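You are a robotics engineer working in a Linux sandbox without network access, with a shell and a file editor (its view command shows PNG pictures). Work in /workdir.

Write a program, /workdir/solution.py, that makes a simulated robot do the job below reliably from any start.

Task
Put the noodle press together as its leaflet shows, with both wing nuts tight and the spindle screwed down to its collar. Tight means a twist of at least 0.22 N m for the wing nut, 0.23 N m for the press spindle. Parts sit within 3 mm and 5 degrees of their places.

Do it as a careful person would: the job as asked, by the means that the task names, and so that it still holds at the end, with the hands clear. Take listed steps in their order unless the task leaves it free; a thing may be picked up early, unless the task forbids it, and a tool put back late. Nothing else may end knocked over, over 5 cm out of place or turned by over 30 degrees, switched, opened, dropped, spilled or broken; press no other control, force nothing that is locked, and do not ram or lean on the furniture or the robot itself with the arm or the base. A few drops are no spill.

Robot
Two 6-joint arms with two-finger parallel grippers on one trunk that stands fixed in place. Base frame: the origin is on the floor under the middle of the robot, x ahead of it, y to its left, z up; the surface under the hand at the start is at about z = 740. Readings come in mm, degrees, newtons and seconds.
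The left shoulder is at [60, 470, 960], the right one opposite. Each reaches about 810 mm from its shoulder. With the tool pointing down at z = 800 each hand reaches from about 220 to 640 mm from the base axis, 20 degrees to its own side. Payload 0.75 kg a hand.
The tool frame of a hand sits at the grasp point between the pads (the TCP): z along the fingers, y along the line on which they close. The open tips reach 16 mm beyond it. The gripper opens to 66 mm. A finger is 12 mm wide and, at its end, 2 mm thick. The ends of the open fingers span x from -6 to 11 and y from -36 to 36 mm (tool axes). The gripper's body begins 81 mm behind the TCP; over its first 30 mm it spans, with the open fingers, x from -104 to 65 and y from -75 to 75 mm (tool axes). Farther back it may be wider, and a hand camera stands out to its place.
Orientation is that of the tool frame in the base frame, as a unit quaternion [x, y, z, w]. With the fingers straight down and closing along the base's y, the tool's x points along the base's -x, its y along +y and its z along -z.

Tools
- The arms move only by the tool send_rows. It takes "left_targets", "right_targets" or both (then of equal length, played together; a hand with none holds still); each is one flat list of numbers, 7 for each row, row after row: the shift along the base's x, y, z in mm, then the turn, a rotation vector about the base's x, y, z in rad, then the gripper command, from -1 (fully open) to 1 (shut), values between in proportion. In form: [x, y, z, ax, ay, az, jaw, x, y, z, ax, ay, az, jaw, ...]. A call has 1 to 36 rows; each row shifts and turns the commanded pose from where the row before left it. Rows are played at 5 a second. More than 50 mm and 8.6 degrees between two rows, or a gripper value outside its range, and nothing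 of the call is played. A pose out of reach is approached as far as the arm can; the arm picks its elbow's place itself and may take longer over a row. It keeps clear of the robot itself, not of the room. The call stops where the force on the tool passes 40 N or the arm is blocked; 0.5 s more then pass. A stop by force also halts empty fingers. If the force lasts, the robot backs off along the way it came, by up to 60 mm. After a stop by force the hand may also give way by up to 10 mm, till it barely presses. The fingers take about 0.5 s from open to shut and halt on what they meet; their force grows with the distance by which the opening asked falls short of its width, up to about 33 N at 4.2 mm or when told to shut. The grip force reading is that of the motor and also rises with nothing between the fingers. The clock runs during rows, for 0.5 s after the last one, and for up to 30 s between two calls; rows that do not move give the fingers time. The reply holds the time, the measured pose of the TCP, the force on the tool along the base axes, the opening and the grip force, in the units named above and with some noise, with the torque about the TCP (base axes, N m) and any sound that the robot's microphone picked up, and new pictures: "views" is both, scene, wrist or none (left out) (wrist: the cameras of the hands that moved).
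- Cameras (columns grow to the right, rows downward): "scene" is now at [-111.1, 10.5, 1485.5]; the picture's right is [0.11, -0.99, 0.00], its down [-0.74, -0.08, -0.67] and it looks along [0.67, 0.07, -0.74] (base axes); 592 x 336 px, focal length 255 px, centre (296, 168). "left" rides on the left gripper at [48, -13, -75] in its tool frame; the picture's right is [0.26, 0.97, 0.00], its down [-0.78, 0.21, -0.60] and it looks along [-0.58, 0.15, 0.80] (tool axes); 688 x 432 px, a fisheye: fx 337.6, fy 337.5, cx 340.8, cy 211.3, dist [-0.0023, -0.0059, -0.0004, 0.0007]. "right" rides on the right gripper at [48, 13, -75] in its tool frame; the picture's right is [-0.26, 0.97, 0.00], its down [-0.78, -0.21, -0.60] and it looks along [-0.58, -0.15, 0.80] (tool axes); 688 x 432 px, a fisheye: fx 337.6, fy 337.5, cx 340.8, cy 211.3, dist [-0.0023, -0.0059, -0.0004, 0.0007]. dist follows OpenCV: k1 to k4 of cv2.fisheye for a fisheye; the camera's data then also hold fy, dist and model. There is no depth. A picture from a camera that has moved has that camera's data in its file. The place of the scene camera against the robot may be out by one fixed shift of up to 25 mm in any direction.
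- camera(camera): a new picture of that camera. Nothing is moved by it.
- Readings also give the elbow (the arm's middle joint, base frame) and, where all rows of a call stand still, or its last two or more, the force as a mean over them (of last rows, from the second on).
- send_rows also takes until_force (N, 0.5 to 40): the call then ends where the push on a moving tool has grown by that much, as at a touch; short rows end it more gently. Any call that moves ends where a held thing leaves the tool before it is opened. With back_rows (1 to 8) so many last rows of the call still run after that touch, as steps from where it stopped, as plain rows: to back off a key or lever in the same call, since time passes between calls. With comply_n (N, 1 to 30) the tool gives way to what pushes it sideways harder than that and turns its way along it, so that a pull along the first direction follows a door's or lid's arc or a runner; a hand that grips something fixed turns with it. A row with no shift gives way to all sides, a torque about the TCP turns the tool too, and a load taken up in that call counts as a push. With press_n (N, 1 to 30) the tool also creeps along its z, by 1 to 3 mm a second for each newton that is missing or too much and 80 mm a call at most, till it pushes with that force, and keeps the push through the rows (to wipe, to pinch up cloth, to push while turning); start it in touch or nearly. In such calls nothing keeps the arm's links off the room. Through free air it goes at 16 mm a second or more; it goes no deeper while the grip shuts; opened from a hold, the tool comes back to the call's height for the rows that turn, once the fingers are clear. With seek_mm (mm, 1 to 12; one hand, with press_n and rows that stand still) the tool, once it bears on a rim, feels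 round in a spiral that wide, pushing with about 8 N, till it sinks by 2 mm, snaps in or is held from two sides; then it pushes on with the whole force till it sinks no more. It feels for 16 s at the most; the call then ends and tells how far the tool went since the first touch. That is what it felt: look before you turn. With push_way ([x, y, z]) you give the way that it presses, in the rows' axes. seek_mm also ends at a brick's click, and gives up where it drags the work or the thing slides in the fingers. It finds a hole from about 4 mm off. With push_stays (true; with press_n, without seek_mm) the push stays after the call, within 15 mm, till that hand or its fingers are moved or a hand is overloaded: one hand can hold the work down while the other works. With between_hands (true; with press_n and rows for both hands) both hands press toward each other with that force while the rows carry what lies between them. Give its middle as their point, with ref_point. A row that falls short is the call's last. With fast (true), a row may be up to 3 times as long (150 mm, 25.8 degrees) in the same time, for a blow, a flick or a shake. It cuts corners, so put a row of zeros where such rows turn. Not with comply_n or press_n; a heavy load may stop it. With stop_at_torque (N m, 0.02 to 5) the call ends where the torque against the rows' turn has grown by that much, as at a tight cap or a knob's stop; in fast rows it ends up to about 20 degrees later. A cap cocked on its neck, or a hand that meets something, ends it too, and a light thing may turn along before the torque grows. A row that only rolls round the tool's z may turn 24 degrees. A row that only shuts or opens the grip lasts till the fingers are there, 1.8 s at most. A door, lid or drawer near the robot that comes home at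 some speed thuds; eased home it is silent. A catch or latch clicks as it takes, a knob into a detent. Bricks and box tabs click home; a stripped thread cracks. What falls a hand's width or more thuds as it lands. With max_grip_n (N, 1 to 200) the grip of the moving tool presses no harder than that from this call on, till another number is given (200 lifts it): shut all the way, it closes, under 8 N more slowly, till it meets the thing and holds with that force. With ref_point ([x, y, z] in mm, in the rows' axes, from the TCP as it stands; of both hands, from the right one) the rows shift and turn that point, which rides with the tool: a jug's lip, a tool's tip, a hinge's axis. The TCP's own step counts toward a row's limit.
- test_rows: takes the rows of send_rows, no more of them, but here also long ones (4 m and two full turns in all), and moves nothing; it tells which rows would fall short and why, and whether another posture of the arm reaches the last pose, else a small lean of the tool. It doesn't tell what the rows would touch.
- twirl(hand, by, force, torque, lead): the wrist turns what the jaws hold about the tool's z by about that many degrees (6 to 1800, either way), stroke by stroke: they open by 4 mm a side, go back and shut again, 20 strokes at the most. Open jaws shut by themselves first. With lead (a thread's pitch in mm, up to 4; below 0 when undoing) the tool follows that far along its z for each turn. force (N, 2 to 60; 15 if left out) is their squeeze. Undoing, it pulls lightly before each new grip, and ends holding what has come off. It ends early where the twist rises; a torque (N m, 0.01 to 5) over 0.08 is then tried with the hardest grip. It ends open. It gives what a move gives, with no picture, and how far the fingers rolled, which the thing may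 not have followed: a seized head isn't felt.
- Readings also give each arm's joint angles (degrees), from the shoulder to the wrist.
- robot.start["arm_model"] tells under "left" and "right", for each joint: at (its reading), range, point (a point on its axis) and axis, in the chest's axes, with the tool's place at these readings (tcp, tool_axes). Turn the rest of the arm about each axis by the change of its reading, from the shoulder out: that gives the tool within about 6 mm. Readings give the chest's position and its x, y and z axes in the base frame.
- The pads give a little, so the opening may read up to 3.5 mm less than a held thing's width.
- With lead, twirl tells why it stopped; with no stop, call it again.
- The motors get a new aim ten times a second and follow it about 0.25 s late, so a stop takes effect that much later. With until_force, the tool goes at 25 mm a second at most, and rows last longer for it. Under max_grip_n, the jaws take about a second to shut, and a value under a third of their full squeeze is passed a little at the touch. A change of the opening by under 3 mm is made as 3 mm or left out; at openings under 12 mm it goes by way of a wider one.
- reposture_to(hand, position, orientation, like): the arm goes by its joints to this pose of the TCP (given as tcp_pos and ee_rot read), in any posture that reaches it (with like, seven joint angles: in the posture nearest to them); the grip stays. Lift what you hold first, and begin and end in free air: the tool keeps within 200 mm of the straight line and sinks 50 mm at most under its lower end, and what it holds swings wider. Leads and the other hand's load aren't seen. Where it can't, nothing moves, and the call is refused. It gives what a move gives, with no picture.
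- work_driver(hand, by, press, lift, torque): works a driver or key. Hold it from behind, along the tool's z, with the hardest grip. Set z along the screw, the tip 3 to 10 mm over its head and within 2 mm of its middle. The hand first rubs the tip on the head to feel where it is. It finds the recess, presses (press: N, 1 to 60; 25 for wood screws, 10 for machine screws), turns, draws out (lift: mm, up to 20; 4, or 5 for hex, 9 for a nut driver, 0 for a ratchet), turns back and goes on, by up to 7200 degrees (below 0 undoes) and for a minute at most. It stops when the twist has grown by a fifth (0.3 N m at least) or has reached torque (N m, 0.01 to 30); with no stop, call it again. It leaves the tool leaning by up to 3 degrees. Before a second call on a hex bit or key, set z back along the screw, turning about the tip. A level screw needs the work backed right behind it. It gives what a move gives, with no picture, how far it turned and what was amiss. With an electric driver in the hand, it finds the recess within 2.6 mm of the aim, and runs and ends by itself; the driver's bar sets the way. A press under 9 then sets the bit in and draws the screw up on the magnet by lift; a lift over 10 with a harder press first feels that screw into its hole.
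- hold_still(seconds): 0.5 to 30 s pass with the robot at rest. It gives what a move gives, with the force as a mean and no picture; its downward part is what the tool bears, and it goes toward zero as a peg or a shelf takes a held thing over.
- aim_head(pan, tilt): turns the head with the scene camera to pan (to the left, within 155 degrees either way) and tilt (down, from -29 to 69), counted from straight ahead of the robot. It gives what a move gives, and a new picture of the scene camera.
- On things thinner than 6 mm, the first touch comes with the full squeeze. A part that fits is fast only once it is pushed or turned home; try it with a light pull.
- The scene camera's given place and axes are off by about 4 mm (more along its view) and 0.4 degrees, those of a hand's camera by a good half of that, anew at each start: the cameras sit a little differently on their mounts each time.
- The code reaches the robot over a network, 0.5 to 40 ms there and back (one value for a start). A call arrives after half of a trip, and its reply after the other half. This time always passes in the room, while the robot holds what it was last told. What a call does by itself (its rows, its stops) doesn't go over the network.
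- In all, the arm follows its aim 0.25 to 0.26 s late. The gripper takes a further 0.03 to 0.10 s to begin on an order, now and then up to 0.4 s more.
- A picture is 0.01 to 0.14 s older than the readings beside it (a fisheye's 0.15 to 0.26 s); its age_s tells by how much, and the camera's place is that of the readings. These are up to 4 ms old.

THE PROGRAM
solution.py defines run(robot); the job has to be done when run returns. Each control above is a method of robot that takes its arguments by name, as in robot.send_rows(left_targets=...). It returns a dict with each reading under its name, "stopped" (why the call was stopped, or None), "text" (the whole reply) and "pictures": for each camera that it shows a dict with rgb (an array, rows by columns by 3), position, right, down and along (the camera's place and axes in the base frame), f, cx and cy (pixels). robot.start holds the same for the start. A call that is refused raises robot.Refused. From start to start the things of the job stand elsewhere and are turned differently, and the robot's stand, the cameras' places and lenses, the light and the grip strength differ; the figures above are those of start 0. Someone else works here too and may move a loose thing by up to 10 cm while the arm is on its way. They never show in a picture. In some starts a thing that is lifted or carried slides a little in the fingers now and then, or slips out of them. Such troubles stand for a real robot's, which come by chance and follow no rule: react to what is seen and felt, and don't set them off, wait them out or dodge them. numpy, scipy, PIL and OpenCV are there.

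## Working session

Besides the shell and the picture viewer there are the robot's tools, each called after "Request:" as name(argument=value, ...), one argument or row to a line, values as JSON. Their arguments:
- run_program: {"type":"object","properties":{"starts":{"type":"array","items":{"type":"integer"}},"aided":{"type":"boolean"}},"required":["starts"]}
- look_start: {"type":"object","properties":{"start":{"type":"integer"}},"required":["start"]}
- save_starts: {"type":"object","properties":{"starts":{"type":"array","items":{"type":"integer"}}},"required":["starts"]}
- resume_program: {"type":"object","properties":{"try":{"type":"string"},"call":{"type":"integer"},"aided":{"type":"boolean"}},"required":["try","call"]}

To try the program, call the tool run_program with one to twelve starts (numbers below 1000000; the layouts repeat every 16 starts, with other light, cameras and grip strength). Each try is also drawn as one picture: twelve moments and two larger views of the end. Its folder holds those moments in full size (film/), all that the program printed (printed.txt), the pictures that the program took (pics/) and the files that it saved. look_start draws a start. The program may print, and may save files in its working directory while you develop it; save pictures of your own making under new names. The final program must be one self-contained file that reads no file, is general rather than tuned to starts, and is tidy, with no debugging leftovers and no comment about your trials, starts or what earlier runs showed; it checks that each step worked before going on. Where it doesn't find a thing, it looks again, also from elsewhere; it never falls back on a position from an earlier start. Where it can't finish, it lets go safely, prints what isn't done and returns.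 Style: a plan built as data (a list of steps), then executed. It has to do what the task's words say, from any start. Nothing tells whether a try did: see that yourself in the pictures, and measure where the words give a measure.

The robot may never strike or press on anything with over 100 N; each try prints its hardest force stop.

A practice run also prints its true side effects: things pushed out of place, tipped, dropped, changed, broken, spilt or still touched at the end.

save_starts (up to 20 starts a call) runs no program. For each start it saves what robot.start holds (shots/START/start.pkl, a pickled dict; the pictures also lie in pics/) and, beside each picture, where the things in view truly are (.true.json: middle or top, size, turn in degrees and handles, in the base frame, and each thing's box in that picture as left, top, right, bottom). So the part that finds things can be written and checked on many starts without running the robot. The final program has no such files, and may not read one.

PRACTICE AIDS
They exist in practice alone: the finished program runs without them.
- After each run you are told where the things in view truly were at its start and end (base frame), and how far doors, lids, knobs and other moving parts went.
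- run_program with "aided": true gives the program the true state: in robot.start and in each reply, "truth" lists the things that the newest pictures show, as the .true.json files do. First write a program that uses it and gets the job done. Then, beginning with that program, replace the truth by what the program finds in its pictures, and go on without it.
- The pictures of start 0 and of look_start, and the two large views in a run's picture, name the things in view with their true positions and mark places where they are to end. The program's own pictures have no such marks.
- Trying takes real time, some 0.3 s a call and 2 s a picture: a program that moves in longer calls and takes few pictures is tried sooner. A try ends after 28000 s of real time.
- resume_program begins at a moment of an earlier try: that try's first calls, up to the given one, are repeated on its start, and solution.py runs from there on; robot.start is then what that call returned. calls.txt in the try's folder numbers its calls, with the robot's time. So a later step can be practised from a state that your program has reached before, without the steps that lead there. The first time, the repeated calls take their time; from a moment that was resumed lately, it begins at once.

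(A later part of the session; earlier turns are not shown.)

```bash
cd /workdir && cat src/a_geometry.py src/b_shapes.py src/c_kit.py
```

```text
import numpy as np
import cv2
from scipy.spatial import ConvexHull, cKDTree
from scipy.spatial.transform import Rotation

# ------------------------------------------------------------------ geometry
# Lengths are in mm. A pose is a 4 x 4 matrix.
X, Y, Z = np.eye(3)


def unit(v):
    v = np.asarray(v, float)
    return v / np.maximum(np.linalg.norm(v, axis=-1, keepdims=True), 1e-12)


def rot(axis, degrees):
    return Rotation.from_rotvec(unit(axis) * np.radians(degrees)).as_matrix()


def rotvec(R):
    return Rotation.from_matrix(R[:3, :3]).as_rotvec()


def pose(p=(0, 0, 0), R=None):
    T = np.eye(4)
    T[:3, 3] = p
    if R is not None:
        T[:3, :3] = R
    return T


def inv(T):
    return pose(-T[:3, :3].T @ T[:3, 3], T[:3, :3].T)


def apply(T, points):
    return np.asarray(points, float) @ T[:3, :3].T + T[:3, 3]


def shifted(T, by):
    return pose(by) @ T


def twist(d):
    """The pose of a shift d[:3] and a turn d[3:] (rad)."""
    return pose(d[:3], cv2.Rodrigues(np.array(d[3:6], float))[0])


def untwist(T):
    return np.r_[T[:3, 3], rotvec(T)]


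def about(point, R):
    """The motion that turns by R about a point."""
    return pose(point - R @ point, R)


def angle_between(a, b):
    return np.degrees(np.arccos(np.clip(unit(a) @ unit(b), -1, 1)))


def align(a, b):
    """The smallest turn that takes direction a to direction b."""
    axis = np.cross(unit(a), unit(b))
    if np.linalg.norm(axis) < 1e-9:
        axis = np.cross(a, X if abs(unit(a)[0]) < 0.9 else Y)
    return rot(axis, angle_between(a, b))


def yaw_of(v):
    return np.degrees(np.arctan2(v[1], v[0]))


def wrap(degrees, period=360):
    return (degrees + period / 2) % period - period / 2


def cross_matrix(v):
    return np.array([[0, -v[2], v[1]], [v[2], 0, -v[0]], [-v[1], v[0], 0.0]])


def adjoint(T):
    """Takes a small twist in T's own frame to the same motion in T's parent frame."""
    R = T[:3, :3]
    return np.block([[R, cross_matrix(T[:3, 3]) @ R], [np.zeros((3, 3)), R]])


# -------------------------------------------------------------------- shapes
NOTHING, GREY, RED, YELLOW, BLACK, WHITE = range(6)
SKIN = 0.15  # solids are this much smaller than their edges, so that an edge doesn't hide itself


def cylinder_span(o, d, centre, radius, z0, z1):
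    """Where rays o + t d enter and leave a cylinder along z."""
    ox, oy = o[0] - centre[0], o[1] - centre[1]
    a = d[:, 0] ** 2 + d[:, 1] ** 2 + 1e-12
    b = (ox * d[:, 0] + oy * d[:, 1]) / a
    square = b * b - (ox * ox + oy * oy - radius * radius) / a
    half = np.sqrt(np.maximum(square, 0))
    dz = np.where(np.abs(d[:, 2]) < 1e-9, 1e-9, d[:, 2])
    ta, tb = (z0 - o[2]) / dz, (z1 - o[2]) / dz
    enter = np.maximum(-b - half, np.minimum(ta, tb))
    leave = np.minimum(-b + half, np.maximum(ta, tb))
    return enter, np.where(square > 0, leave, -np.inf)


def planes_span(o, d, normals, offsets):
    """Where rays o + t d enter and leave the convex solid normals . p <= offsets."""
    speed = d @ normals.T
    speed = np.where(np.abs(speed) < 1e-9, 1e-9, speed)
    t = (offsets - normals @ o) / speed
    return np.where(speed < 0, t, -np.inf).max(1), np.where(speed > 0, t, np.inf).min(1)


class Shape:
    """A rigid thing: edge samples to match in pictures, and solids for hiding and for collisions."""

    def __init__(self, spacing=1.0):
        self.spacing = spacing
        self.samples = np.zeros((0, 16))  # point, tangent, length, radius, two face normals, weight, tag
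        self.solids = []
        self.corners = np.zeros((0, 3))

    def _add(self, points, tangents, length, radius=0, faces=(0,) * 6, weight=1.0, tag=0):
        block = np.zeros((len(points), 16))
        block[:, :3], block[:, 3:6], block[:, 6], block[:, 7] = points, tangents, length, radius
        block[:, 8:14], block[:, 14], block[:, 15] = faces, weight, tag
        self.samples = np.vstack([self.samples, block])

    def line(self, a, b, radius=0, faces=(0,) * 6, margin=0.6, **how):
        """A straight edge or, with a radius, the two outlines of a rod."""
        a, b = np.array(a, float), np.array(b, float)
        length = np.linalg.norm(b - a)
        n = max(2, int(length / self.spacing))
        points = a + np.linspace(margin, length - margin, n)[:, None] * unit(b - a)
        for side in ([1, -1] if radius else [0]):
            self._add(points, unit(b - a), length / n, side * radius, faces, **how)

    def ring(self, centre, z, radius, **how):
        n = max(24, int(2 * np.pi * radius / min(self.spacing, 1.0)))
        c, s = np.cos(np.arange(n) * 2 * np.pi / n), np.sin(np.arange(n) * 2 * np.pi / n)
        self._add(np.c_[centre[0] + radius * c, centre[1] + radius * s, np.full(n, z)],
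                  np.c_[-s, c, 0 * c], 2 * np.pi * radius / n, **how)

    def _solid(self, kind, data, holes, colour, corners):
        self.solids.append((kind, data, holes, colour))
        self.corners = np.vstack([self.corners, corners])
        self.centre = (self.corners.min(0) + self.corners.max(0)) / 2
        self.radius = np.linalg.norm(self.corners - self.centre, axis=1).max()

    def drum(self, radius, z0, z1, colour, centre=(0, 0), bore=None, rings=(True, True), **how):
        """A cylinder along z; bore is (radius, from, to)."""
        self.line((*centre, z0), (*centre, z1), radius, **how)
        for z, shown in zip((z0, z1), rings):
            if shown:
                self.ring(centre, z, radius, **how)
        holes = []
        if bore:
            holes = [(centre, bore[0], bore[1] - 5 * (bore[1] <= z0), bore[2] + 5 * (bore[2] >= z1))]
            for z in bore[1:]:
                self.ring(centre, z, bore[0], **how)
        corners = [(centre[0] + radius * np.cos(a), centre[1] + radius * np.sin(a), z)
                   for a in np.arange(8) * np.pi / 4 for z in (z0, z1)]
        self._solid("drum", (centre, radius, z0, z1), holes, colour, corners)

    def box(self, low, high, colour, rounding=0, holes=(), **how):
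        """A box; holes are (x, y, radius) and go through it along z."""
        ends = np.array([low, high], float)
        normals, offsets = [*np.eye(3), *-np.eye(3)], [*ends[1], *-ends[0]]
        for k in range(3):
            i, j = (k + 1) % 3, (k + 2) % 3
            for si in (0, 1):
                for sj in (0, 1):
                    ni, nj = np.eye(3)[i] * (2 * si - 1), np.eye(3)[j] * (2 * sj - 1)
                    edge = np.zeros((2, 3))
                    edge[:, i], edge[:, j], edge[:, k] = ends[si, i], ends[sj, j], ends[:, k]
                    self.line(*(edge - rounding * (ni + nj)), rounding, (*ni, *nj), 0.6 + rounding, **how)
                    if rounding:
                        normals.append(unit(ni + nj))
                        offsets.append(normals[-1] @ edge[0] - 0.6 * rounding)
        for x, y, radius in holes:
            for z in ends[:, 2]:
                self.ring((x, y), z, radius, weight=2.0)
        holes = [((x, y), radius, low[2] - 5, high[2] + 5) for x, y, radius in holes]
        corners = [(x, y, z) for x in ends[:, 0] for y in ends[:, 1] for z in ends[:, 2]]
        self._solid("planes", (np.array(normals), np.array(offsets)), holes, colour, corners)

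    def hull(self, points, colour):
        """A convex solid round the points, without edges."""
        planes = np.unique(ConvexHull(points).equations.round(6), axis=0)
        self._solid("planes", (planes[:, :3], -planes[:, 3]), [], colour, points)

    def cast(self, o, d, grow=0.0):
        """Distance to, and colour of, the first solid along each of the rays from o."""
        depth, colour = np.full(len(d), np.inf), np.zeros(len(d), int)
        along = d @ (self.centre - o)
        near = np.flatnonzero(np.sum((self.centre - o) ** 2) - np.maximum(along, 0) ** 2 < (self.radius + grow + 2) ** 2)
        if not len(near):
            return depth, colour
        d, grow = d[near], grow - SKIN
        for kind, data, holes, its_colour in self.solids:
            if kind == "drum":
                enter, leave = cylinder_span(o, d, data[0], data[1] + grow, data[2] - grow, data[3] + grow)
            else:
                enter, leave = planes_span(o, d, data[0], data[1] + grow)
            for centre, radius, z0, z1 in holes:
                h0, h1 = cylinder_span(o, d, centre, max(radius - grow, 0), z0 + grow, z1 - grow)
                enter = np.where((h0 <= enter) & (enter < h1), h1, enter)
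            hit = (enter < leave) & (enter > 0) & (enter < depth[near])
            depth[near[hit]], colour[near[hit]] = enter[hit], its_colour
        return depth, colour

    def distance(self, points):
        """A lower bound of each point's distance to the shape (below 0 inside)."""
        best = np.full(len(points), np.inf)
        for kind, data, _, _ in self.solids:
            if kind == "drum":
                out = np.hypot(points[:, 0] - data[0][0], points[:, 1] - data[0][1]) - data[1]
                up = np.maximum(data[2] - points[:, 2], points[:, 2] - data[3])
                gap = np.where((out > 0) & (up > 0), np.hypot(out, up), np.maximum(out, up))
            else:
                gap = (points @ data[0].T - data[1]).max(1)
            best = np.minimum(best, gap)
        return best

    def surface(self, reach):
        """Points on the surface, so that none of it is farther than about reach from one of them."""
        low, high = self.corners.min(0), self.corners.max(0)
        grid = np.meshgrid(*(np.arange(a - reach, b + reach, reach / 2.5) for a, b in zip(low, high)))
        points = np.stack(grid, -1).reshape(-1, 3)
        points = points[np.abs(self.distance(points) - reach / 4) < reach / 4]
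        for _ in range(4):
            gap = self.distance(points)
            points = points - gap[:, None] * unit(np.array([self.distance(points + 0.01 * a) - gap for a in (X, Y, Z)]).T)
        points = np.vstack([self.corners, points[np.argsort(-np.linalg.norm(points - self.centre, axis=1))]])
        tree, covered, chosen = cKDTree(points), np.zeros(len(points), bool), []
        for k, point in enumerate(points):
            if not covered[k] or k < len(self.corners):
                chosen.append(point)
                covered[tree.query_ball_point(point, reach)] = True
        return np.array(chosen)

    def edges_from(self, eye):
        """The edge samples as seen from a point, hidden ones included."""
        s = self.samples
        curved = np.flatnonzero(s[:, 7])
        if not len(curved):
            return s
        s = s.copy()
        c = s[curved]
        to_eye = eye - c[:, :3]
        to_eye -= np.sum(to_eye * c[:, 3:6], 1, keepdims=True) * c[:, 3:6]
        lean = np.minimum(np.abs(c[:, 7]) / np.linalg.norm(to_eye, axis=1), 1)[:, None]
        normal = lean * unit(to_eye) + np.sign(c[:, 7:8]) * np.sqrt(1 - lean ** 2) * np.cross(c[:, 3:6], unit(to_eye))
        s[curved, :3] += np.abs(c[:, 7:8]) * normal
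        keep = np.ones(len(s), bool)
        keep[curved] = (np.sum(normal * c[:, 8:11], 1) >= 0) & (np.sum(normal * c[:, 11:14], 1) >= 0) & (lean[:, 0] < 1)
        return s[keep]


# ------------------------------------------------------------------- the kit
D = dict(rod=70, plate=18.4, round=3.3, post=75, post_r=10.8, foot_r=15.8, rod_r=3.8, stand_r=2, sock_r=17.8, sock=46,
         hx=34, hy=8, h0=64.5, h1=82, hr=5, col_r=8.7, col0=36, col1=43, neck=5.8, sl_r=10.7, sl_b=5.1,
         cr_hole=4.6, cr_big=24.3, bar_hole=4.5, bar_mid=6, die_r=29, die_b=25.4, die_step=8, die_foot=22.5, die_floor=10.5,
         ba_r=24.4, ba_b=21.4, pi_r=20.5, pi_seat=7.75, hub_r=9, hub=12.25, nut_b=5.1, wing=2, w0=3.6, w1=9.5, w2=22, w3=12, w4=15,
         tip=19.75, hub0=0.5, die_fb=25, die_top=24, pi_c=1.75, pi_cr=19.75, sl1=58, sl2=8, sp=-50, board_r=4)


def make_kit(D):
    K = {}
    s = K["base"] = Shape(2.0)
    s.box((-60, -105, 0), (60, 105, D['plate']), RED, D['round'])
    for y in (D['rod'], -D['rod']):
        s.drum(D['post_r'], D['plate'] + 6, D['post'], RED, (0, y), rings=(False, True), weight=0.6)
        s.ring((0, y), D['plate'], D['foot_r'], weight=0.6)
        s.drum(D['rod_r'], D['post'], 210, GREY, (0, y), rings=(False, True), tag=1)
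    s = K["board"] = Shape(5.0)
    s.box((-170, -370, -12), (170, 370, 0), GREY, D['board_r'], weight=0.5)
    s = K["stand"] = Shape(2.0)
    s.box((-35, -75, 0), (35, 75, 10), YELLOW, D['stand_r'])
    s.drum(D['sock_r'], 10, D['sock'], YELLOW, (0, D['sp']), weight=0.6)
    s = K["spindle"] = Shape()
    s.box((-D['hy'], -D['hx'], D['h0']), (D['hy'], D['hx'], D['h1']), YELLOW, D['hr'])
    s.drum(D['col_r'], D['col0'], D['col1'], GREY)
    s.drum(D['neck'], 0, D['h0'], GREY, rings=(True, False))
    s = K["sleeve"] = Shape()
    s.drum(D['sl_r'], 0, 90, BLACK, bore=(D['sl_b'], 0, 90))
    s = K["cradle"] = Shape()
    s.box((-31, -88, 0), (31, 88, 14), GREY, holes=[(0, D['rod'], D['cr_hole']), (0, -D['rod'], D['cr_hole']), (0, 0, D['cr_big'])])
    s = K["bar"] = Shape()
    s.box((-16, -88, 0), (16, 88, 16), RED, holes=[(0, D['rod'], D['bar_hole']), (0, -D['rod'], D['bar_hole']), (0, 0, D['bar_mid'])])
    s = K["die"] = Shape()
    s.drum(D['die_foot'], 0, D['die_step'], YELLOW, rings=(True, False))
    s.drum(D['die_r'], D['die_step'], D['die_top'], YELLOW, bore=(D['die_b'], D['die_floor'], D['die_top']))
    s = K["barrel"] = Shape()
    s.drum(D['ba_r'], 0, 75, GREY, bore=(D['ba_b'], 0, 75))
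    s = K["piston"] = Shape()
    s.drum(D['pi_r'], 0, 58 - D['pi_c'], WHITE)
    s.drum(D['pi_cr'], 58 - D['pi_c'], 58, WHITE, rings=(False, True), weight=0.5)
    s.ring((0, 0), 58, D['pi_seat'], weight=0.5)
    s = K["nut"] = Shape(0.7)
    s.drum(D['hub_r'], D['hub0'], D['hub'], YELLOW, bore=(D['nut_b'], D['hub0'], D['hub']))
    outline = np.array([(D['hub_r'] - 0.3, D['w0']), (D['tip'], D['w1']), (D['tip'], D['w2']), (D['w3'], D['w2']), (D['hub_r'] - 0.3, D['w4'])])
    for side in (1, -1):
        faces = [np.c_[side * outline[:, 0], np.full(5, y), outline[:, 1]] for y in (D['wing'], -D['wing'])]
        s.hull(np.vstack(faces), YELLOW)
        for face in faces:
            for a, b in zip(face, face[1:]):
                s.line(a, b)
        for a, b in zip(faces[0][1:4], faces[1][1:4]):
            s.line(a, b)
    return K


KIT = make_kit(D)


def kind_of(name):
    return name.split()[0]


def shape_of(name):
    return KIT[kind_of(name)]


def finger_shape(side):
    """A finger, with the inner edge of its tip in the plane y = 0 of the tool frame."""
    shape, mirror = Shape(0.5), np.array([1, side, 1])
    tip = np.array([(-1.34, 0, 16.3), (8.35, 0, 16.4), (8.35, 2.3, 16.4), (-1.34, 2.3, 16.3)]) * mirror
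    knuckle = np.array([(-21.5, 5.6, -39), (19.7, 5.6, -39), (19.7, 25.6, -39), (-21.5, 22, -39)]) * mirror
    shape.hull(np.vstack([tip, knuckle]), BLACK)
    shape.hull(np.array([(x, y, z) for x in (-22, 25) for y, z in ((4, -39), (30, -39), (0, -81), (35, -81))]) * mirror, BLACK)
    shape.line(tip[0], tip[1], margin=1.5)
    for corner, share in ((0, 0.83), (2, 0.48)):
        shape.line(tip[corner], tip[corner] + share * (knuckle[corner] - tip[corner]), margin=1.5)
    return shape


FINGERS = {side: finger_shape(side) for side in (1, -1)}


def palm_shape():
    """The gripper's body in the tool frame: rail, motor, the tall block on its back, and the camera."""
    shape = Shape(4.0)
    for low, high in (((-28, -75, -115), (25, 75, -81)), ((-30, -32, -220), (28, 32, -115)),
                      ((-60, -15, -135), (-28, 15, -108)), ((25, -21, -100), (62, 21, -70))):
        shape.box(low, high, BLACK)
    shape.hull(np.array([(x, y, z) for x, z in ((-104, -86), (-55, -108), (-55, -135), (-104, -135)) for y in (-23, 23)]), BLACK)
    return shape


def block(low, high):
    shape = Shape(20.0)
    shape.box(low, high, BLACK)
    return shape


PALM = palm_shape()
LINK = block((-28, -28, -20), (28, 28, 300))
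```

```bash
cd /workdir && cat src/d_vision.py src/e_arm.py src/f_belief.py
```

```text
# -------------------------------------------------------------------- vision
def ramp(x, low, high):
    return np.clip((x - low) / (high - low), 0, 1)


def sample(image, uv):
    """The image's values at an array of (column, row) places."""
    flat = np.ascontiguousarray(uv.reshape(-1, uv.shape[-2], 2), np.float32)
    values = cv2.remap(image, flat, None, cv2.INTER_LINEAR, borderMode=cv2.BORDER_REPLICATE)
    return values.reshape(uv.shape[:-1] + image.shape[2:])


def edge_field(rgb):
    """Edge strength (0 to 1) times the cosine and sine of twice the edge's angle."""
    gx, gy = (cv2.Sobel(rgb, cv2.CV_32F, *order, scale=1 / 8) for order in ((1, 0), (0, 1)))
    xx, yy, xy = (gx * gx).mean(2), (gy * gy).mean(2), (gx * gy).mean(2)
    field = cv2.GaussianBlur(np.dstack([xx - yy, 2 * xy]), (0, 0), 0.8)
    return field / (cv2.GaussianBlur(xx + yy, (0, 0), 0.8)[..., None] + 25)


class View:
    """A picture, its lens, and the pose of its camera."""

    def __init__(self, picture):
        self.rgb = cv2.GaussianBlur(np.asarray(picture["rgb"], np.float32), (0, 0), 0.6)
        self.size = np.array(self.rgb.shape[1::-1])
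        self.focal = np.array([picture["f"], picture.get("fy", picture["f"])], float)
        self.middle = np.array([picture["cx"], picture["cy"]], float)
        self.dist = picture["dist"] if picture.get("model") == "fisheye" else None
        axes = np.array([picture["right"], picture["down"], picture["along"]]).T
        self.pose = pose(picture["position"], Rotation.from_matrix(axes).as_matrix())
        self.blockers = []  # (shape, pose, margin) of robot parts in the picture
        self._cache = {}

    def _bend(self, theta):
        t = theta * theta
        return 1 + t * (self.dist[0] + t * (self.dist[1] + t * (self.dist[2] + t * self.dist[3])))

    def project(self, points):
        p = (points - self.pose[:3, 3]) @ self.pose[:3, :3]
        if self.dist is None:
            return p[..., :2] / np.maximum(p[..., 2:], 1e-3) * self.focal + self.middle
        r = np.hypot(p[..., 0], p[..., 1]) + 1e-9
        theta = np.arctan2(r, p[..., 2])
        return p[..., :2] * (theta * self._bend(np.minimum(theta, 1.4)) / r)[..., None] * self.focal + self.middle

    def rays(self, uv):
        xy = (uv - self.middle) / self.focal
        if self.dist is None:
            return unit(np.c_[xy, np.ones(len(xy))]) @ self.pose[:3, :3].T
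        theta = bent = np.linalg.norm(xy, axis=1)
        for _ in range(3):
            theta = bent / self._bend(theta)
        return np.c_[unit(xy) * np.sin(theta)[:, None], np.cos(theta)] @ self.pose[:3, :3].T

    def inside(self, uv, border=4):
        ok = np.all((uv > border) & (uv < self.size - 1 - border), -1)
        return ok if self.dist is None else ok & (np.linalg.norm(uv - self.middle, axis=-1) < 1.02 * self.focal[0] - border)

    def likeness(self):
        """For each pixel and each colour of the kit, how well they agree (0 to 1)."""
        if "likeness" not in self._cache:
            coarse = self.rgb[::4, ::4].reshape(-1, 3)
            level = coarse.mean(1)
            plain = coarse[(level > 60) & (level < 225) & (np.ptp(coarse, axis=1) < 0.25 * level)]
            cast = np.median(plain / plain.mean(1, keepdims=True), 0) if len(plain) > 200 else np.ones(3)
            r, g, b = cv2.split(cv2.GaussianBlur(self.rgb, (0, 0), 0.7) / cast.astype(np.float32))
            level = np.maximum(r, g) + 20
            red = ramp((r - np.maximum(g, b)) / level, 0.15, 0.3) * ramp((g - b) / (np.abs(r - b) + 1), 0.45, 0.3)
            yellow = ramp((np.minimum(r, g) - b) / level, 0.12, 0.25) * (1 - red)
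            grey = 1 - np.maximum(red, yellow)
            black = ramp(np.maximum(r, g), 110, 55)
            white = grey * ramp(np.minimum(r, b), 70, 150)
            self._cache["likeness"] = np.dstack([np.ones_like(r), grey, red, yellow, black, white]).astype(np.float32)
        return self._cache["likeness"]

    def patches(self, colour, blur):
        """How much of a colour there is round each pixel."""
        if (colour, blur) not in self._cache:
            self._cache[colour, blur] = cv2.GaussianBlur(self.likeness()[..., colour], (0, 0), blur)
        return self._cache[colour, blur]

    def fields(self, blur):
        """Blurred maps for the coarse search: edge direction, and the slopes of redness and yellowness."""
        if blur not in self._cache:
            if "edges" not in self._cache:
                self._cache["edges"] = edge_field(self.rgb)
            edges = cv2.GaussianBlur(self._cache["edges"], (0, 0), blur) * np.float32(0.7 * np.hypot(blur, 1.5))
            edges /= np.maximum(np.linalg.norm(edges, axis=2, keepdims=True), 1)
            maps = [edges]
            for colour in (RED, YELLOW):
                soft = cv2.GaussianBlur(self.likeness()[..., colour], (0, 0), blur) * np.float32(2.5 * blur / 8)
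                maps.append(np.dstack([cv2.Sobel(soft, cv2.CV_32F, 1, 0), cv2.Sobel(soft, cv2.CV_32F, 0, 1)]))
            self._cache[blur] = maps
        return self._cache[blur]

    def cast(self, bodies, rays):
        """Distance to, and colour of, the first of the (shape, pose) bodies along each ray."""
        depth, colour = np.full(len(rays), np.inf), np.zeros(len(rays), int)
        for shape, T, *margin in bodies:
            t, c = shape.cast(apply(inv(T), self.pose[:3, 3]), rays @ T[:3, :3], *margin)
            colour, depth = np.where(t < depth, c, colour), np.minimum(t, depth)
        return depth, colour


class Edges:
    """The edges of some bodies that a view should show."""

    def __init__(self, view, bodies, others=(), step=3.0):
        self.view = view
        eye = view.pose[:3, 3]
        rows = []
        for k, (shape, T) in enumerate(bodies):
            s = shape.edges_from(apply(inv(T), eye))
            rows.append(np.c_[apply(T, s[:, :3]), s[:, 3:6] @ T[:3, :3].T, s[:, [6, 14, 15]], np.full(len(s), k)])
        s = np.vstack(rows)
        uv = view.project(s[:, :3])
        along = (view.project(s[:, :3] + 0.1 * s[:, 3:6]) - uv) * 10
        pixels = np.minimum(np.linalg.norm(along, axis=1) * s[:, 6], step) * view.inside(uv)
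        keep = np.flatnonzero(np.diff(np.floor(np.cumsum(pixels) / step + 1e-6), prepend=0) > 0)
        s, uv, normal = s[keep], uv[keep], unit(along[keep])[:, ::-1] * (1, -1)
        solid = [*bodies, *others]
        depth = np.linalg.norm(s[:, :3] - eye, axis=1)
        seen = view.cast(solid + view.blockers, unit(s[:, :3] - eye))[0] > depth - 0.3
        s, self.uv, self.normal = s[seen], uv[seen], normal[seen]
        self.points, self.weight, self.tag, self.body = s[:, :3], s[:, 7], s[:, 8].astype(int), s[:, 9].astype(int)
        beside = np.vstack([self.uv - 2 * self.normal, self.uv + 2 * self.normal])
        self.sides = view.cast(solid, view.rays(beside))[1].reshape(2, -1)

    def __len__(self):
        return len(self.points)

    def motion(self, frame):
        """Pixels that each sample moves for a small twist of the bodies in that frame (n x 2 x 6)."""
        axes = frame[:3, :3].T
        moves = [np.broadcast_to(a, self.points.shape) for a in axes]
        moves += [np.cross(a, self.points - frame[:3, 3]) for a in axes]
        steps = np.array([0.01] * 3 + [1e-4] * 3)[:, None, None]
        return ((self.view.project(self.points + np.array(moves) * steps) - self.uv) / steps).transpose(1, 2, 0)

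    def coarse_scores(self, shifts, blur):
        """How well the edges match for each of many sets of pixel shifts (m x n x 2)."""
        edges, *slopes = self.view.fields(blur)
        uv = self.uv + shifts
        nx, ny = self.normal.T
        score = np.sum(sample(edges, uv) * np.c_[nx * nx - ny * ny, 2 * nx * ny].astype(np.float32), 2) @ self.weight
        for colour, slope in zip((RED, YELLOW), slopes):
            rise = (self.sides[1] == colour) * 1.0 - (self.sides[0] == colour)
            k = np.flatnonzero(rise)
            if len(k):
                score += 1.5 * np.sum(sample(slope, uv[:, k]) * self.normal[k], 2) @ (rise * self.weight)[k]
        return score

    def match(self, reach):
        """For each sample, the offset along its normal to the likeliest edge, and that edge's quality (0 to 1)."""
        n = int(np.ceil(reach)) + 3
        offsets = np.arange(-n, n + 1)
        line = self.uv[:, None] + offsets[None, :, None] * self.normal[:, None]
        sideways = self.normal[:, None, ::-1] * (1.5, -1.5)
        left, middle, right = (sample(self.view.rgb, line + k * sideways) for k in (-1, 0, 1))
        colours = (left + middle + right) / 3
        across = np.sqrt(np.mean(np.gradient(colours, axis=1) ** 2, 2))
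        along = np.sqrt(np.mean((right - left) ** 2, 2)) / 3
        quality = across ** 2 / (across ** 2 + 12 + 3 * along ** 2)
        rows, columns = np.arange(len(self))[:, None], np.arange(len(offsets))
        pixel = np.clip(np.rint(line), 0, self.view.size - 1).astype(int)
        likeness = self.view.likeness()[pixel[..., 1], pixel[..., 0]]
        for side, shift in ((0, -2), (1, 2)):
            there, mine, other = np.clip(columns + shift, 0, 2 * n), self.sides[side][:, None], self.sides[1 - side][:, None]
            agrees = likeness[rows, there, mine]
            outline = (mine != other) & ((other == RED) | (other == YELLOW))
            quality *= (0.25 + 0.75 * agrees) * (1 - 0.6 * outline * likeness[rows, there, other])
        peak = np.zeros(across.shape, bool)
        peak[:, 1:-1] = (across[:, 1:-1] >= across[:, :-2]) & (across[:, 1:-1] > across[:, 2:])
        best = np.argmax(quality * peak * across ** 0.15 * np.exp(-0.5 * (offsets / reach) ** 2), 1).clip(1, 2 * n - 1)
        rows = rows[:, 0]
        a, b, c = across[rows, best - 1], across[rows, best], across[rows, best + 1]
        offset = offsets[best] + np.clip(0.5 * (a - c) / np.minimum(a - 2 * b + c, -1e-6), -0.5, 0.5)
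        return offset, (quality * peak)[rows, best]


class Fit:
    """Bodies, moved together so that their edges lie on those of one or more views.

    The motion is twist(spread @ z) in the given frame, with z standard normal beforehand.
    """
    PIXEL_NOISE = 1.5  # well over a sample's own scatter: neighbours share their errors

    def __init__(self, views, bodies, frame, spread, others=(), z=None):
        self.views, self.bodies, self.frame, self.spread, self.others = views, bodies, frame, spread, others
        self.z = np.zeros(spread.shape[1]) if z is None else z
        self.information = np.zeros((len(self.z),) * 2)
        self.support = self.expected = 0.0
        self.hits = np.zeros((0, 4))

    @property
    def motion(self):
        return self.frame @ twist(self.spread @ self.z) @ inv(self.frame)

    @property
    def pose(self):
        return self.motion @ self.bodies[0][1]

    @property
    def share(self):
        """The share of the expected edges that were found."""
        return self.support / (self.expected + 5)

    def edges(self, step=3.0):
        motion = self.motion
        bodies = [(shape, motion @ T) for shape, T in self.bodies]
        found = [Edges(view, bodies, self.others, step) for view in self.views]
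        frame = pose(apply(motion, self.frame[:3, 3]), self.frame[:3, :3])
        return [(e, e.motion(frame) @ self.spread) for e in found if len(e)]

    def refine(self, reaches=(4, 2.5, 1.5)):
        for reach in reaches:
            found = self.edges()
            if not found:
                break
            slope = np.vstack([np.einsum("nk,nkj->nj", e.normal, J) for e, J in found])
            offset, quality = np.hstack([e.match(reach) for e, _ in found])
            weight, body, tag = np.hstack([(e.weight, e.body, e.tag) for e, _ in found])
            change = np.zeros(len(self.z))
            for scale in reach * np.array([1, 0.7, 0.5, 0.4, 0.4]):
                miss = offset - slope @ change
                w = weight * quality / (1 + (miss / scale) ** 2) ** 2 / self.PIXEL_NOISE ** 2
                self.information = slope.T @ (w[:, None] * slope)
                change = np.linalg.solve(self.information + np.eye(len(change)), slope.T @ (w * offset) - self.z)
            self.z = self.z + change
            good = quality * np.exp(-0.5 * (offset - slope @ change) ** 2)
            self.hits = np.c_[good, weight, body, tag]
            self.support, self.expected = good @ weight, weight.sum()
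        return self

    def search(self, tries=3):
        """Looks over the whole spread, coarse to fine, and refines the best few places."""
        found = self.edges()
        if not found:
            return self
        count = sum(len(e) for e, _ in found)
        found = self.edges(3.0 * max(1, count / 220)) or found
        slope = np.vstack([np.einsum("nk,nkj->nj", e.normal, J) for e, J in found])
        metric = slope.T @ slope / len(slope)
        pixels = np.sqrt(np.trace(metric))
        if pixels < 2:
            return self.refine()
        blurs = [b for b in (8, 4, 2) if b <= max(2, pixels / 2.5)]
        random = np.random.default_rng(0)

        def scores(dz, blur):
            total = sum(e.coarse_scores(np.tensordot(dz, J, (1, 2)), blur) for e, J in found)
            return total / len(slope) - 0.004 * np.sum((self.z + dz) ** 2, 1)

        def distinct(dz, score, apart, most):
            chosen = []
            for _ in range(most):
                chosen.append(dz[np.argmax(score)])
                gap = dz - chosen[-1]
                score = np.where(np.sum(gap @ metric * gap, 1) < apart ** 2, -np.inf, score)
                if not np.isfinite(score.max()):
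                    break
            return chosen

        dz = 1.3 * random.standard_normal((2000, len(self.z)))
        dz[0] = 0
        seeds = distinct(dz, scores(dz, blurs[0]), 1.2 * blurs[0], tries + 3)
        for blur in blurs:
            local = np.linalg.cholesky(np.linalg.inv(np.eye(len(self.z)) + 2 * metric / blur ** 2))
            best = []
            for seed in seeds:
                for width in (1.2, 0.6):
                    dz = seed + width * random.standard_normal((120, len(self.z))) @ local.T
                    score = scores(dz, blur)
                    seed = dz[np.argsort(score)[-8:]].mean(0)
                best.append((seed, score.max()))
            seeds = distinct(np.array([b[0] for b in best]), np.array([b[1] for b in best]), blur, len(best))
        fits = [Fit(self.views, self.bodies, self.frame, self.spread, self.others, self.z + seed).refine()
                for seed in seeds[:tries]]
        return max(fits, key=lambda f: f.support - 0.3 * f.expected - 0.5 * f.z @ f.z)

    def covariance(self):
        """Of the twist in the frame."""
        return self.spread @ np.linalg.inv(self.information + np.eye(len(self.z))) @ self.spread.T


def spread_of(mm, degrees):
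    """A spread with these standard deviations along and about the three axes."""
    sizes = np.r_[np.broadcast_to(mm, 3), np.radians(np.broadcast_to(degrees, 3))]
    return np.diag(sizes)[:, sizes > 0]


# ---------------------------------------------------------------- kinematics
HANDS = ("left", "right")
UPPER_ARM, FOREARM, TOOL = np.array([59.5, 0, 300.0]), 300.0, 199.8
JOINT_LOW = np.radians([-175, -104, 2, -175, -105, -175])
JOINT_HIGH = np.radians([175, 70, 178, 175, 126, 175])


def shoulder(hand):
    return np.array([60, 470 if hand == "left" else -470, 960.0])


def turns(axis, angles):
    """Rotation matrices about a base axis (1 for y, 2 for z)."""
    i, j = (axis + 1) % 3, (axis + 2) % 3
    R = np.zeros(np.shape(angles) + (3, 3))
    R[..., axis, axis] = 1
    R[..., i, i] = R[..., j, j] = np.cos(angles)
    R[..., j, i] = np.sin(angles)
    R[..., i, j] = -R[..., j, i]
    return R


def links(hand, q):
    """Poses of the forearm (at the elbow) and of the tool, for joints q (... x 6, rad, base frame's sense)."""
    q = np.asarray(q)
    upper = turns(2, q[..., 0]) @ turns(1, q[..., 1])
    fore = upper @ turns(1, q[..., 2]) @ turns(2, q[..., 3])
    forearm, tool = np.zeros((2,) + q.shape[:-1] + (4, 4))
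    forearm[..., :3, :3], forearm[..., :3, 3] = fore, shoulder(hand) + upper @ UPPER_ARM
    tool[..., :3, :3] = fore @ turns(1, q[..., 4]) @ turns(2, q[..., 5])
    tool[..., :3, 3] = forearm[..., :3, 3] + FOREARM * fore[..., 2] + TOOL * tool[..., :3, 2]
    forearm[..., 3, 3] = tool[..., 3, 3] = 1
    return forearm, tool


def forward(hand, q):
    return links(hand, q)[1]


def inverse(hand, T):
    """Joints for tool poses T, with the wrist bent forward. Out of reach, the elbow comes out straight."""
    w = T[..., :3, 3] - TOOL * T[..., :3, 2] - shoulder(hand)
    out, up = np.hypot(w[..., 0], w[..., 1]), w[..., 2]
    length, crank = np.linalg.norm(UPPER_ARM), np.arctan2(UPPER_ARM[0], UPPER_ARM[2])
    bend = np.arccos(np.clip((out ** 2 + up ** 2 - length ** 2 - FOREARM ** 2) / (2 * length * FOREARM), -1, 1))
    q0 = np.arctan2(w[..., 1], w[..., 0])
    q1 = np.arctan2(out, up) - np.arctan2(FOREARM * np.sin(bend), length + FOREARM * np.cos(bend)) - crank
    q2 = bend + crank
    R = np.swapaxes(turns(2, q0) @ turns(1, q1 + q2), -1, -2) @ T[..., :3, :3]
    return np.stack([q0, q1, q2, np.arctan2(R[..., 1, 2], R[..., 0, 2]), np.arccos(np.clip(R[..., 2, 2], -1, 1)),
                     np.arctan2(R[..., 2, 1], -R[..., 2, 0])], -1)


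def difference(A, B):
    """The shift and turn, in base axes, from pose B to pose A."""
    return np.r_[A[:3, 3] - B[:3, 3], rotvec(A[:3, :3] @ B[:3, :3].T)]


def jacobian(hand, q):
    moved = forward(hand, q + 1e-4 * np.eye(6))
    here = forward(hand, q)
    return np.array([difference(T, here) for T in moved]).T / 1e-4


def read_joints(hand, reply):
    """The joint readings, made finer by the reading of the tool's pose."""
    q = np.radians(np.array(reply[hand + "_joint angles"])[[0, 1, 3, 4, 5, 6]])
    q *= [1, 1, 1, 1, 1, 1] if hand == "right" else [-1, 1, 1, -1, 1, -1]
    read = pose(reply[hand + "_tcp_pos"], Rotation.from_quat(reply[hand + "_ee_rot"]).as_matrix())
    weight = np.r_[[1 / 0.1] * 3, [1 / 0.0007] * 3]
    J = weight[:, None] * jacobian(hand, q)
    return q + np.linalg.solve(J.T @ J + np.eye(6) / 0.0005 ** 2, J.T @ (weight * difference(read, forward(hand, q))))


# --------------------------------------------------------------- calibration
class Belief:
    """A Kalman filter over all that the readings get wrong, and over where the things are.

    For each arm: joint offsets, where its shoulder is, how its camera sits, and the play at the tool.
    For each thing: its pose on its carrier, which is a hand, another thing, or None for the bench.
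    """
    PLAY = np.r_[[0.8] * 3, np.radians([0.25] * 3)]

    def __init__(self):
        self.at, self.x, self.P = {}, np.zeros(0), np.zeros((0, 0))
        self.anchors = {}  # name: (carrier, pivot, pose)
        for hand in HANDS:
            self.reset(hand, "joints", np.diag(np.radians([2.0] * 6)))
            self.reset(hand, "shoulder", spread_of(8, 0.4))
            self.reset(hand, "mount", spread_of((1.4, 1.4, 2.7), 0.25))
            self.reset(hand, "play", np.diag(self.PLAY))
        self.reset("scene", "mount", spread_of(12, 0.4))

    def reset(self, owner, what, spread):
        if (owner, what) not in self.at:
            self.at[owner, what] = slice(len(self.x), len(self.x) + 6)
            self.x, self.P = np.pad(self.x, (0, 6)), np.pad(self.P, (0, 6))
        at = self.at[owner, what]
        self.x[at] = self.P[at, :] = self.P[:, at] = 0
        self.loosen(owner, what, spread)

    def loosen(self, owner, what, spread):
        at = self.at[owner, what]
        self.P[at, at] += spread @ spread.T + 1e-12 * np.eye(6)

    def part(self, owner, what, x=None):
        return (self.x if x is None else x)[self.at[owner, what]]

    def stand(self, hand, x=None):
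        """The motion from an arm's own base frame to the world."""
        return pose(shoulder(hand)) @ twist(self.part(hand, "shoulder", x)) @ pose(-shoulder(hand))

    def links(self, hand, q, x=None):
        forearm, tool = links(hand, q + self.part(hand, "joints", x))
        stand = self.stand(hand, x)
        return stand @ forearm, stand @ tool @ twist(self.part(hand, "play", x))

    def tool(self, hand, q, x=None):
        return self.links(hand, q, x)[1]

    def joints(self, hand, T):
        """The joint readings at which the tool is truly at T."""
        own = inv(self.stand(hand)) @ T @ inv(twist(self.part(hand, "play")))
        return inverse(hand, own) - self.part(hand, "joints")

    def put(self, name, carrier, T, spread, pivot=None):
        """A thing is at T on a carrier. The spread is in the carrier's axes, about the pivot or the thing's middle."""
        self.anchors[name] = carrier, apply(T, shape_of(name).centre) if pivot is None else pivot, T
        self.reset(name, "pose", spread)

    def carrier(self, name):
        return self.anchors[name][0]

    def local(self, name, x=None):
        """A thing's pose on its carrier."""
        _, pivot, T = self.anchors[name]
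        return pose(pivot) @ twist(self.part(name, "pose", x)) @ pose(-pivot) @ T

    def moved(self, hand, radians):
        """The play changes as the arm moves."""
        at, kept = self.at[hand, "play"], np.exp(-0.02 - radians / 0.4)
        self.x[at] *= kept
        self.P[at, :] *= kept
        self.P[:, at] *= kept
        self.loosen(hand, "play", np.diag(self.PLAY * np.sqrt(1 - kept ** 2)))

    def slopes(self, function):
        """How the pose function(x) twists, in its own frame, with each number of the state."""
        here, steps = function(self.x), 1e-5 * np.eye(len(self.x))
        H = np.zeros((6, len(self.x)))
        for at in self.at.values():
            if np.any(function(self.x + steps[at].sum(0)) != here):
                H[:, at] = np.array([untwist(inv(here) @ function(self.x + step)) for step in steps[at]]).T / 1e-5
        return H

    def doubt(self, function):
        H = self.slopes(function)
        return H @ self.P @ H.T

    def observe(self, function, measure):
        """Takes in a camera's measurement of the pose function(x) of a frame, as seen from that camera.

        measure(spread) gives a Fit in that frame, or None. Apparent size tells little about depth.
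        """
        H = self.slopes(function)
        depth = np.r_[0.008 * inv(function(self.x))[:3, 3], 0, 0, 0]
        prior = H @ self.P @ H.T + np.diag(np.r_[[0.12] * 3, np.radians([0.08] * 3)] ** 2) + np.outer(depth, depth)
        fit = measure(np.linalg.cholesky(prior))
        if fit is not None:
            gain = self.P @ H.T @ np.linalg.inv(prior)
            self.x = self.x + gain @ fit.spread @ fit.z
            self.P = self.P - gain @ (prior - fit.covariance()) @ gain.T
            self.P = (self.P + self.P.T) / 2
        return fit
```

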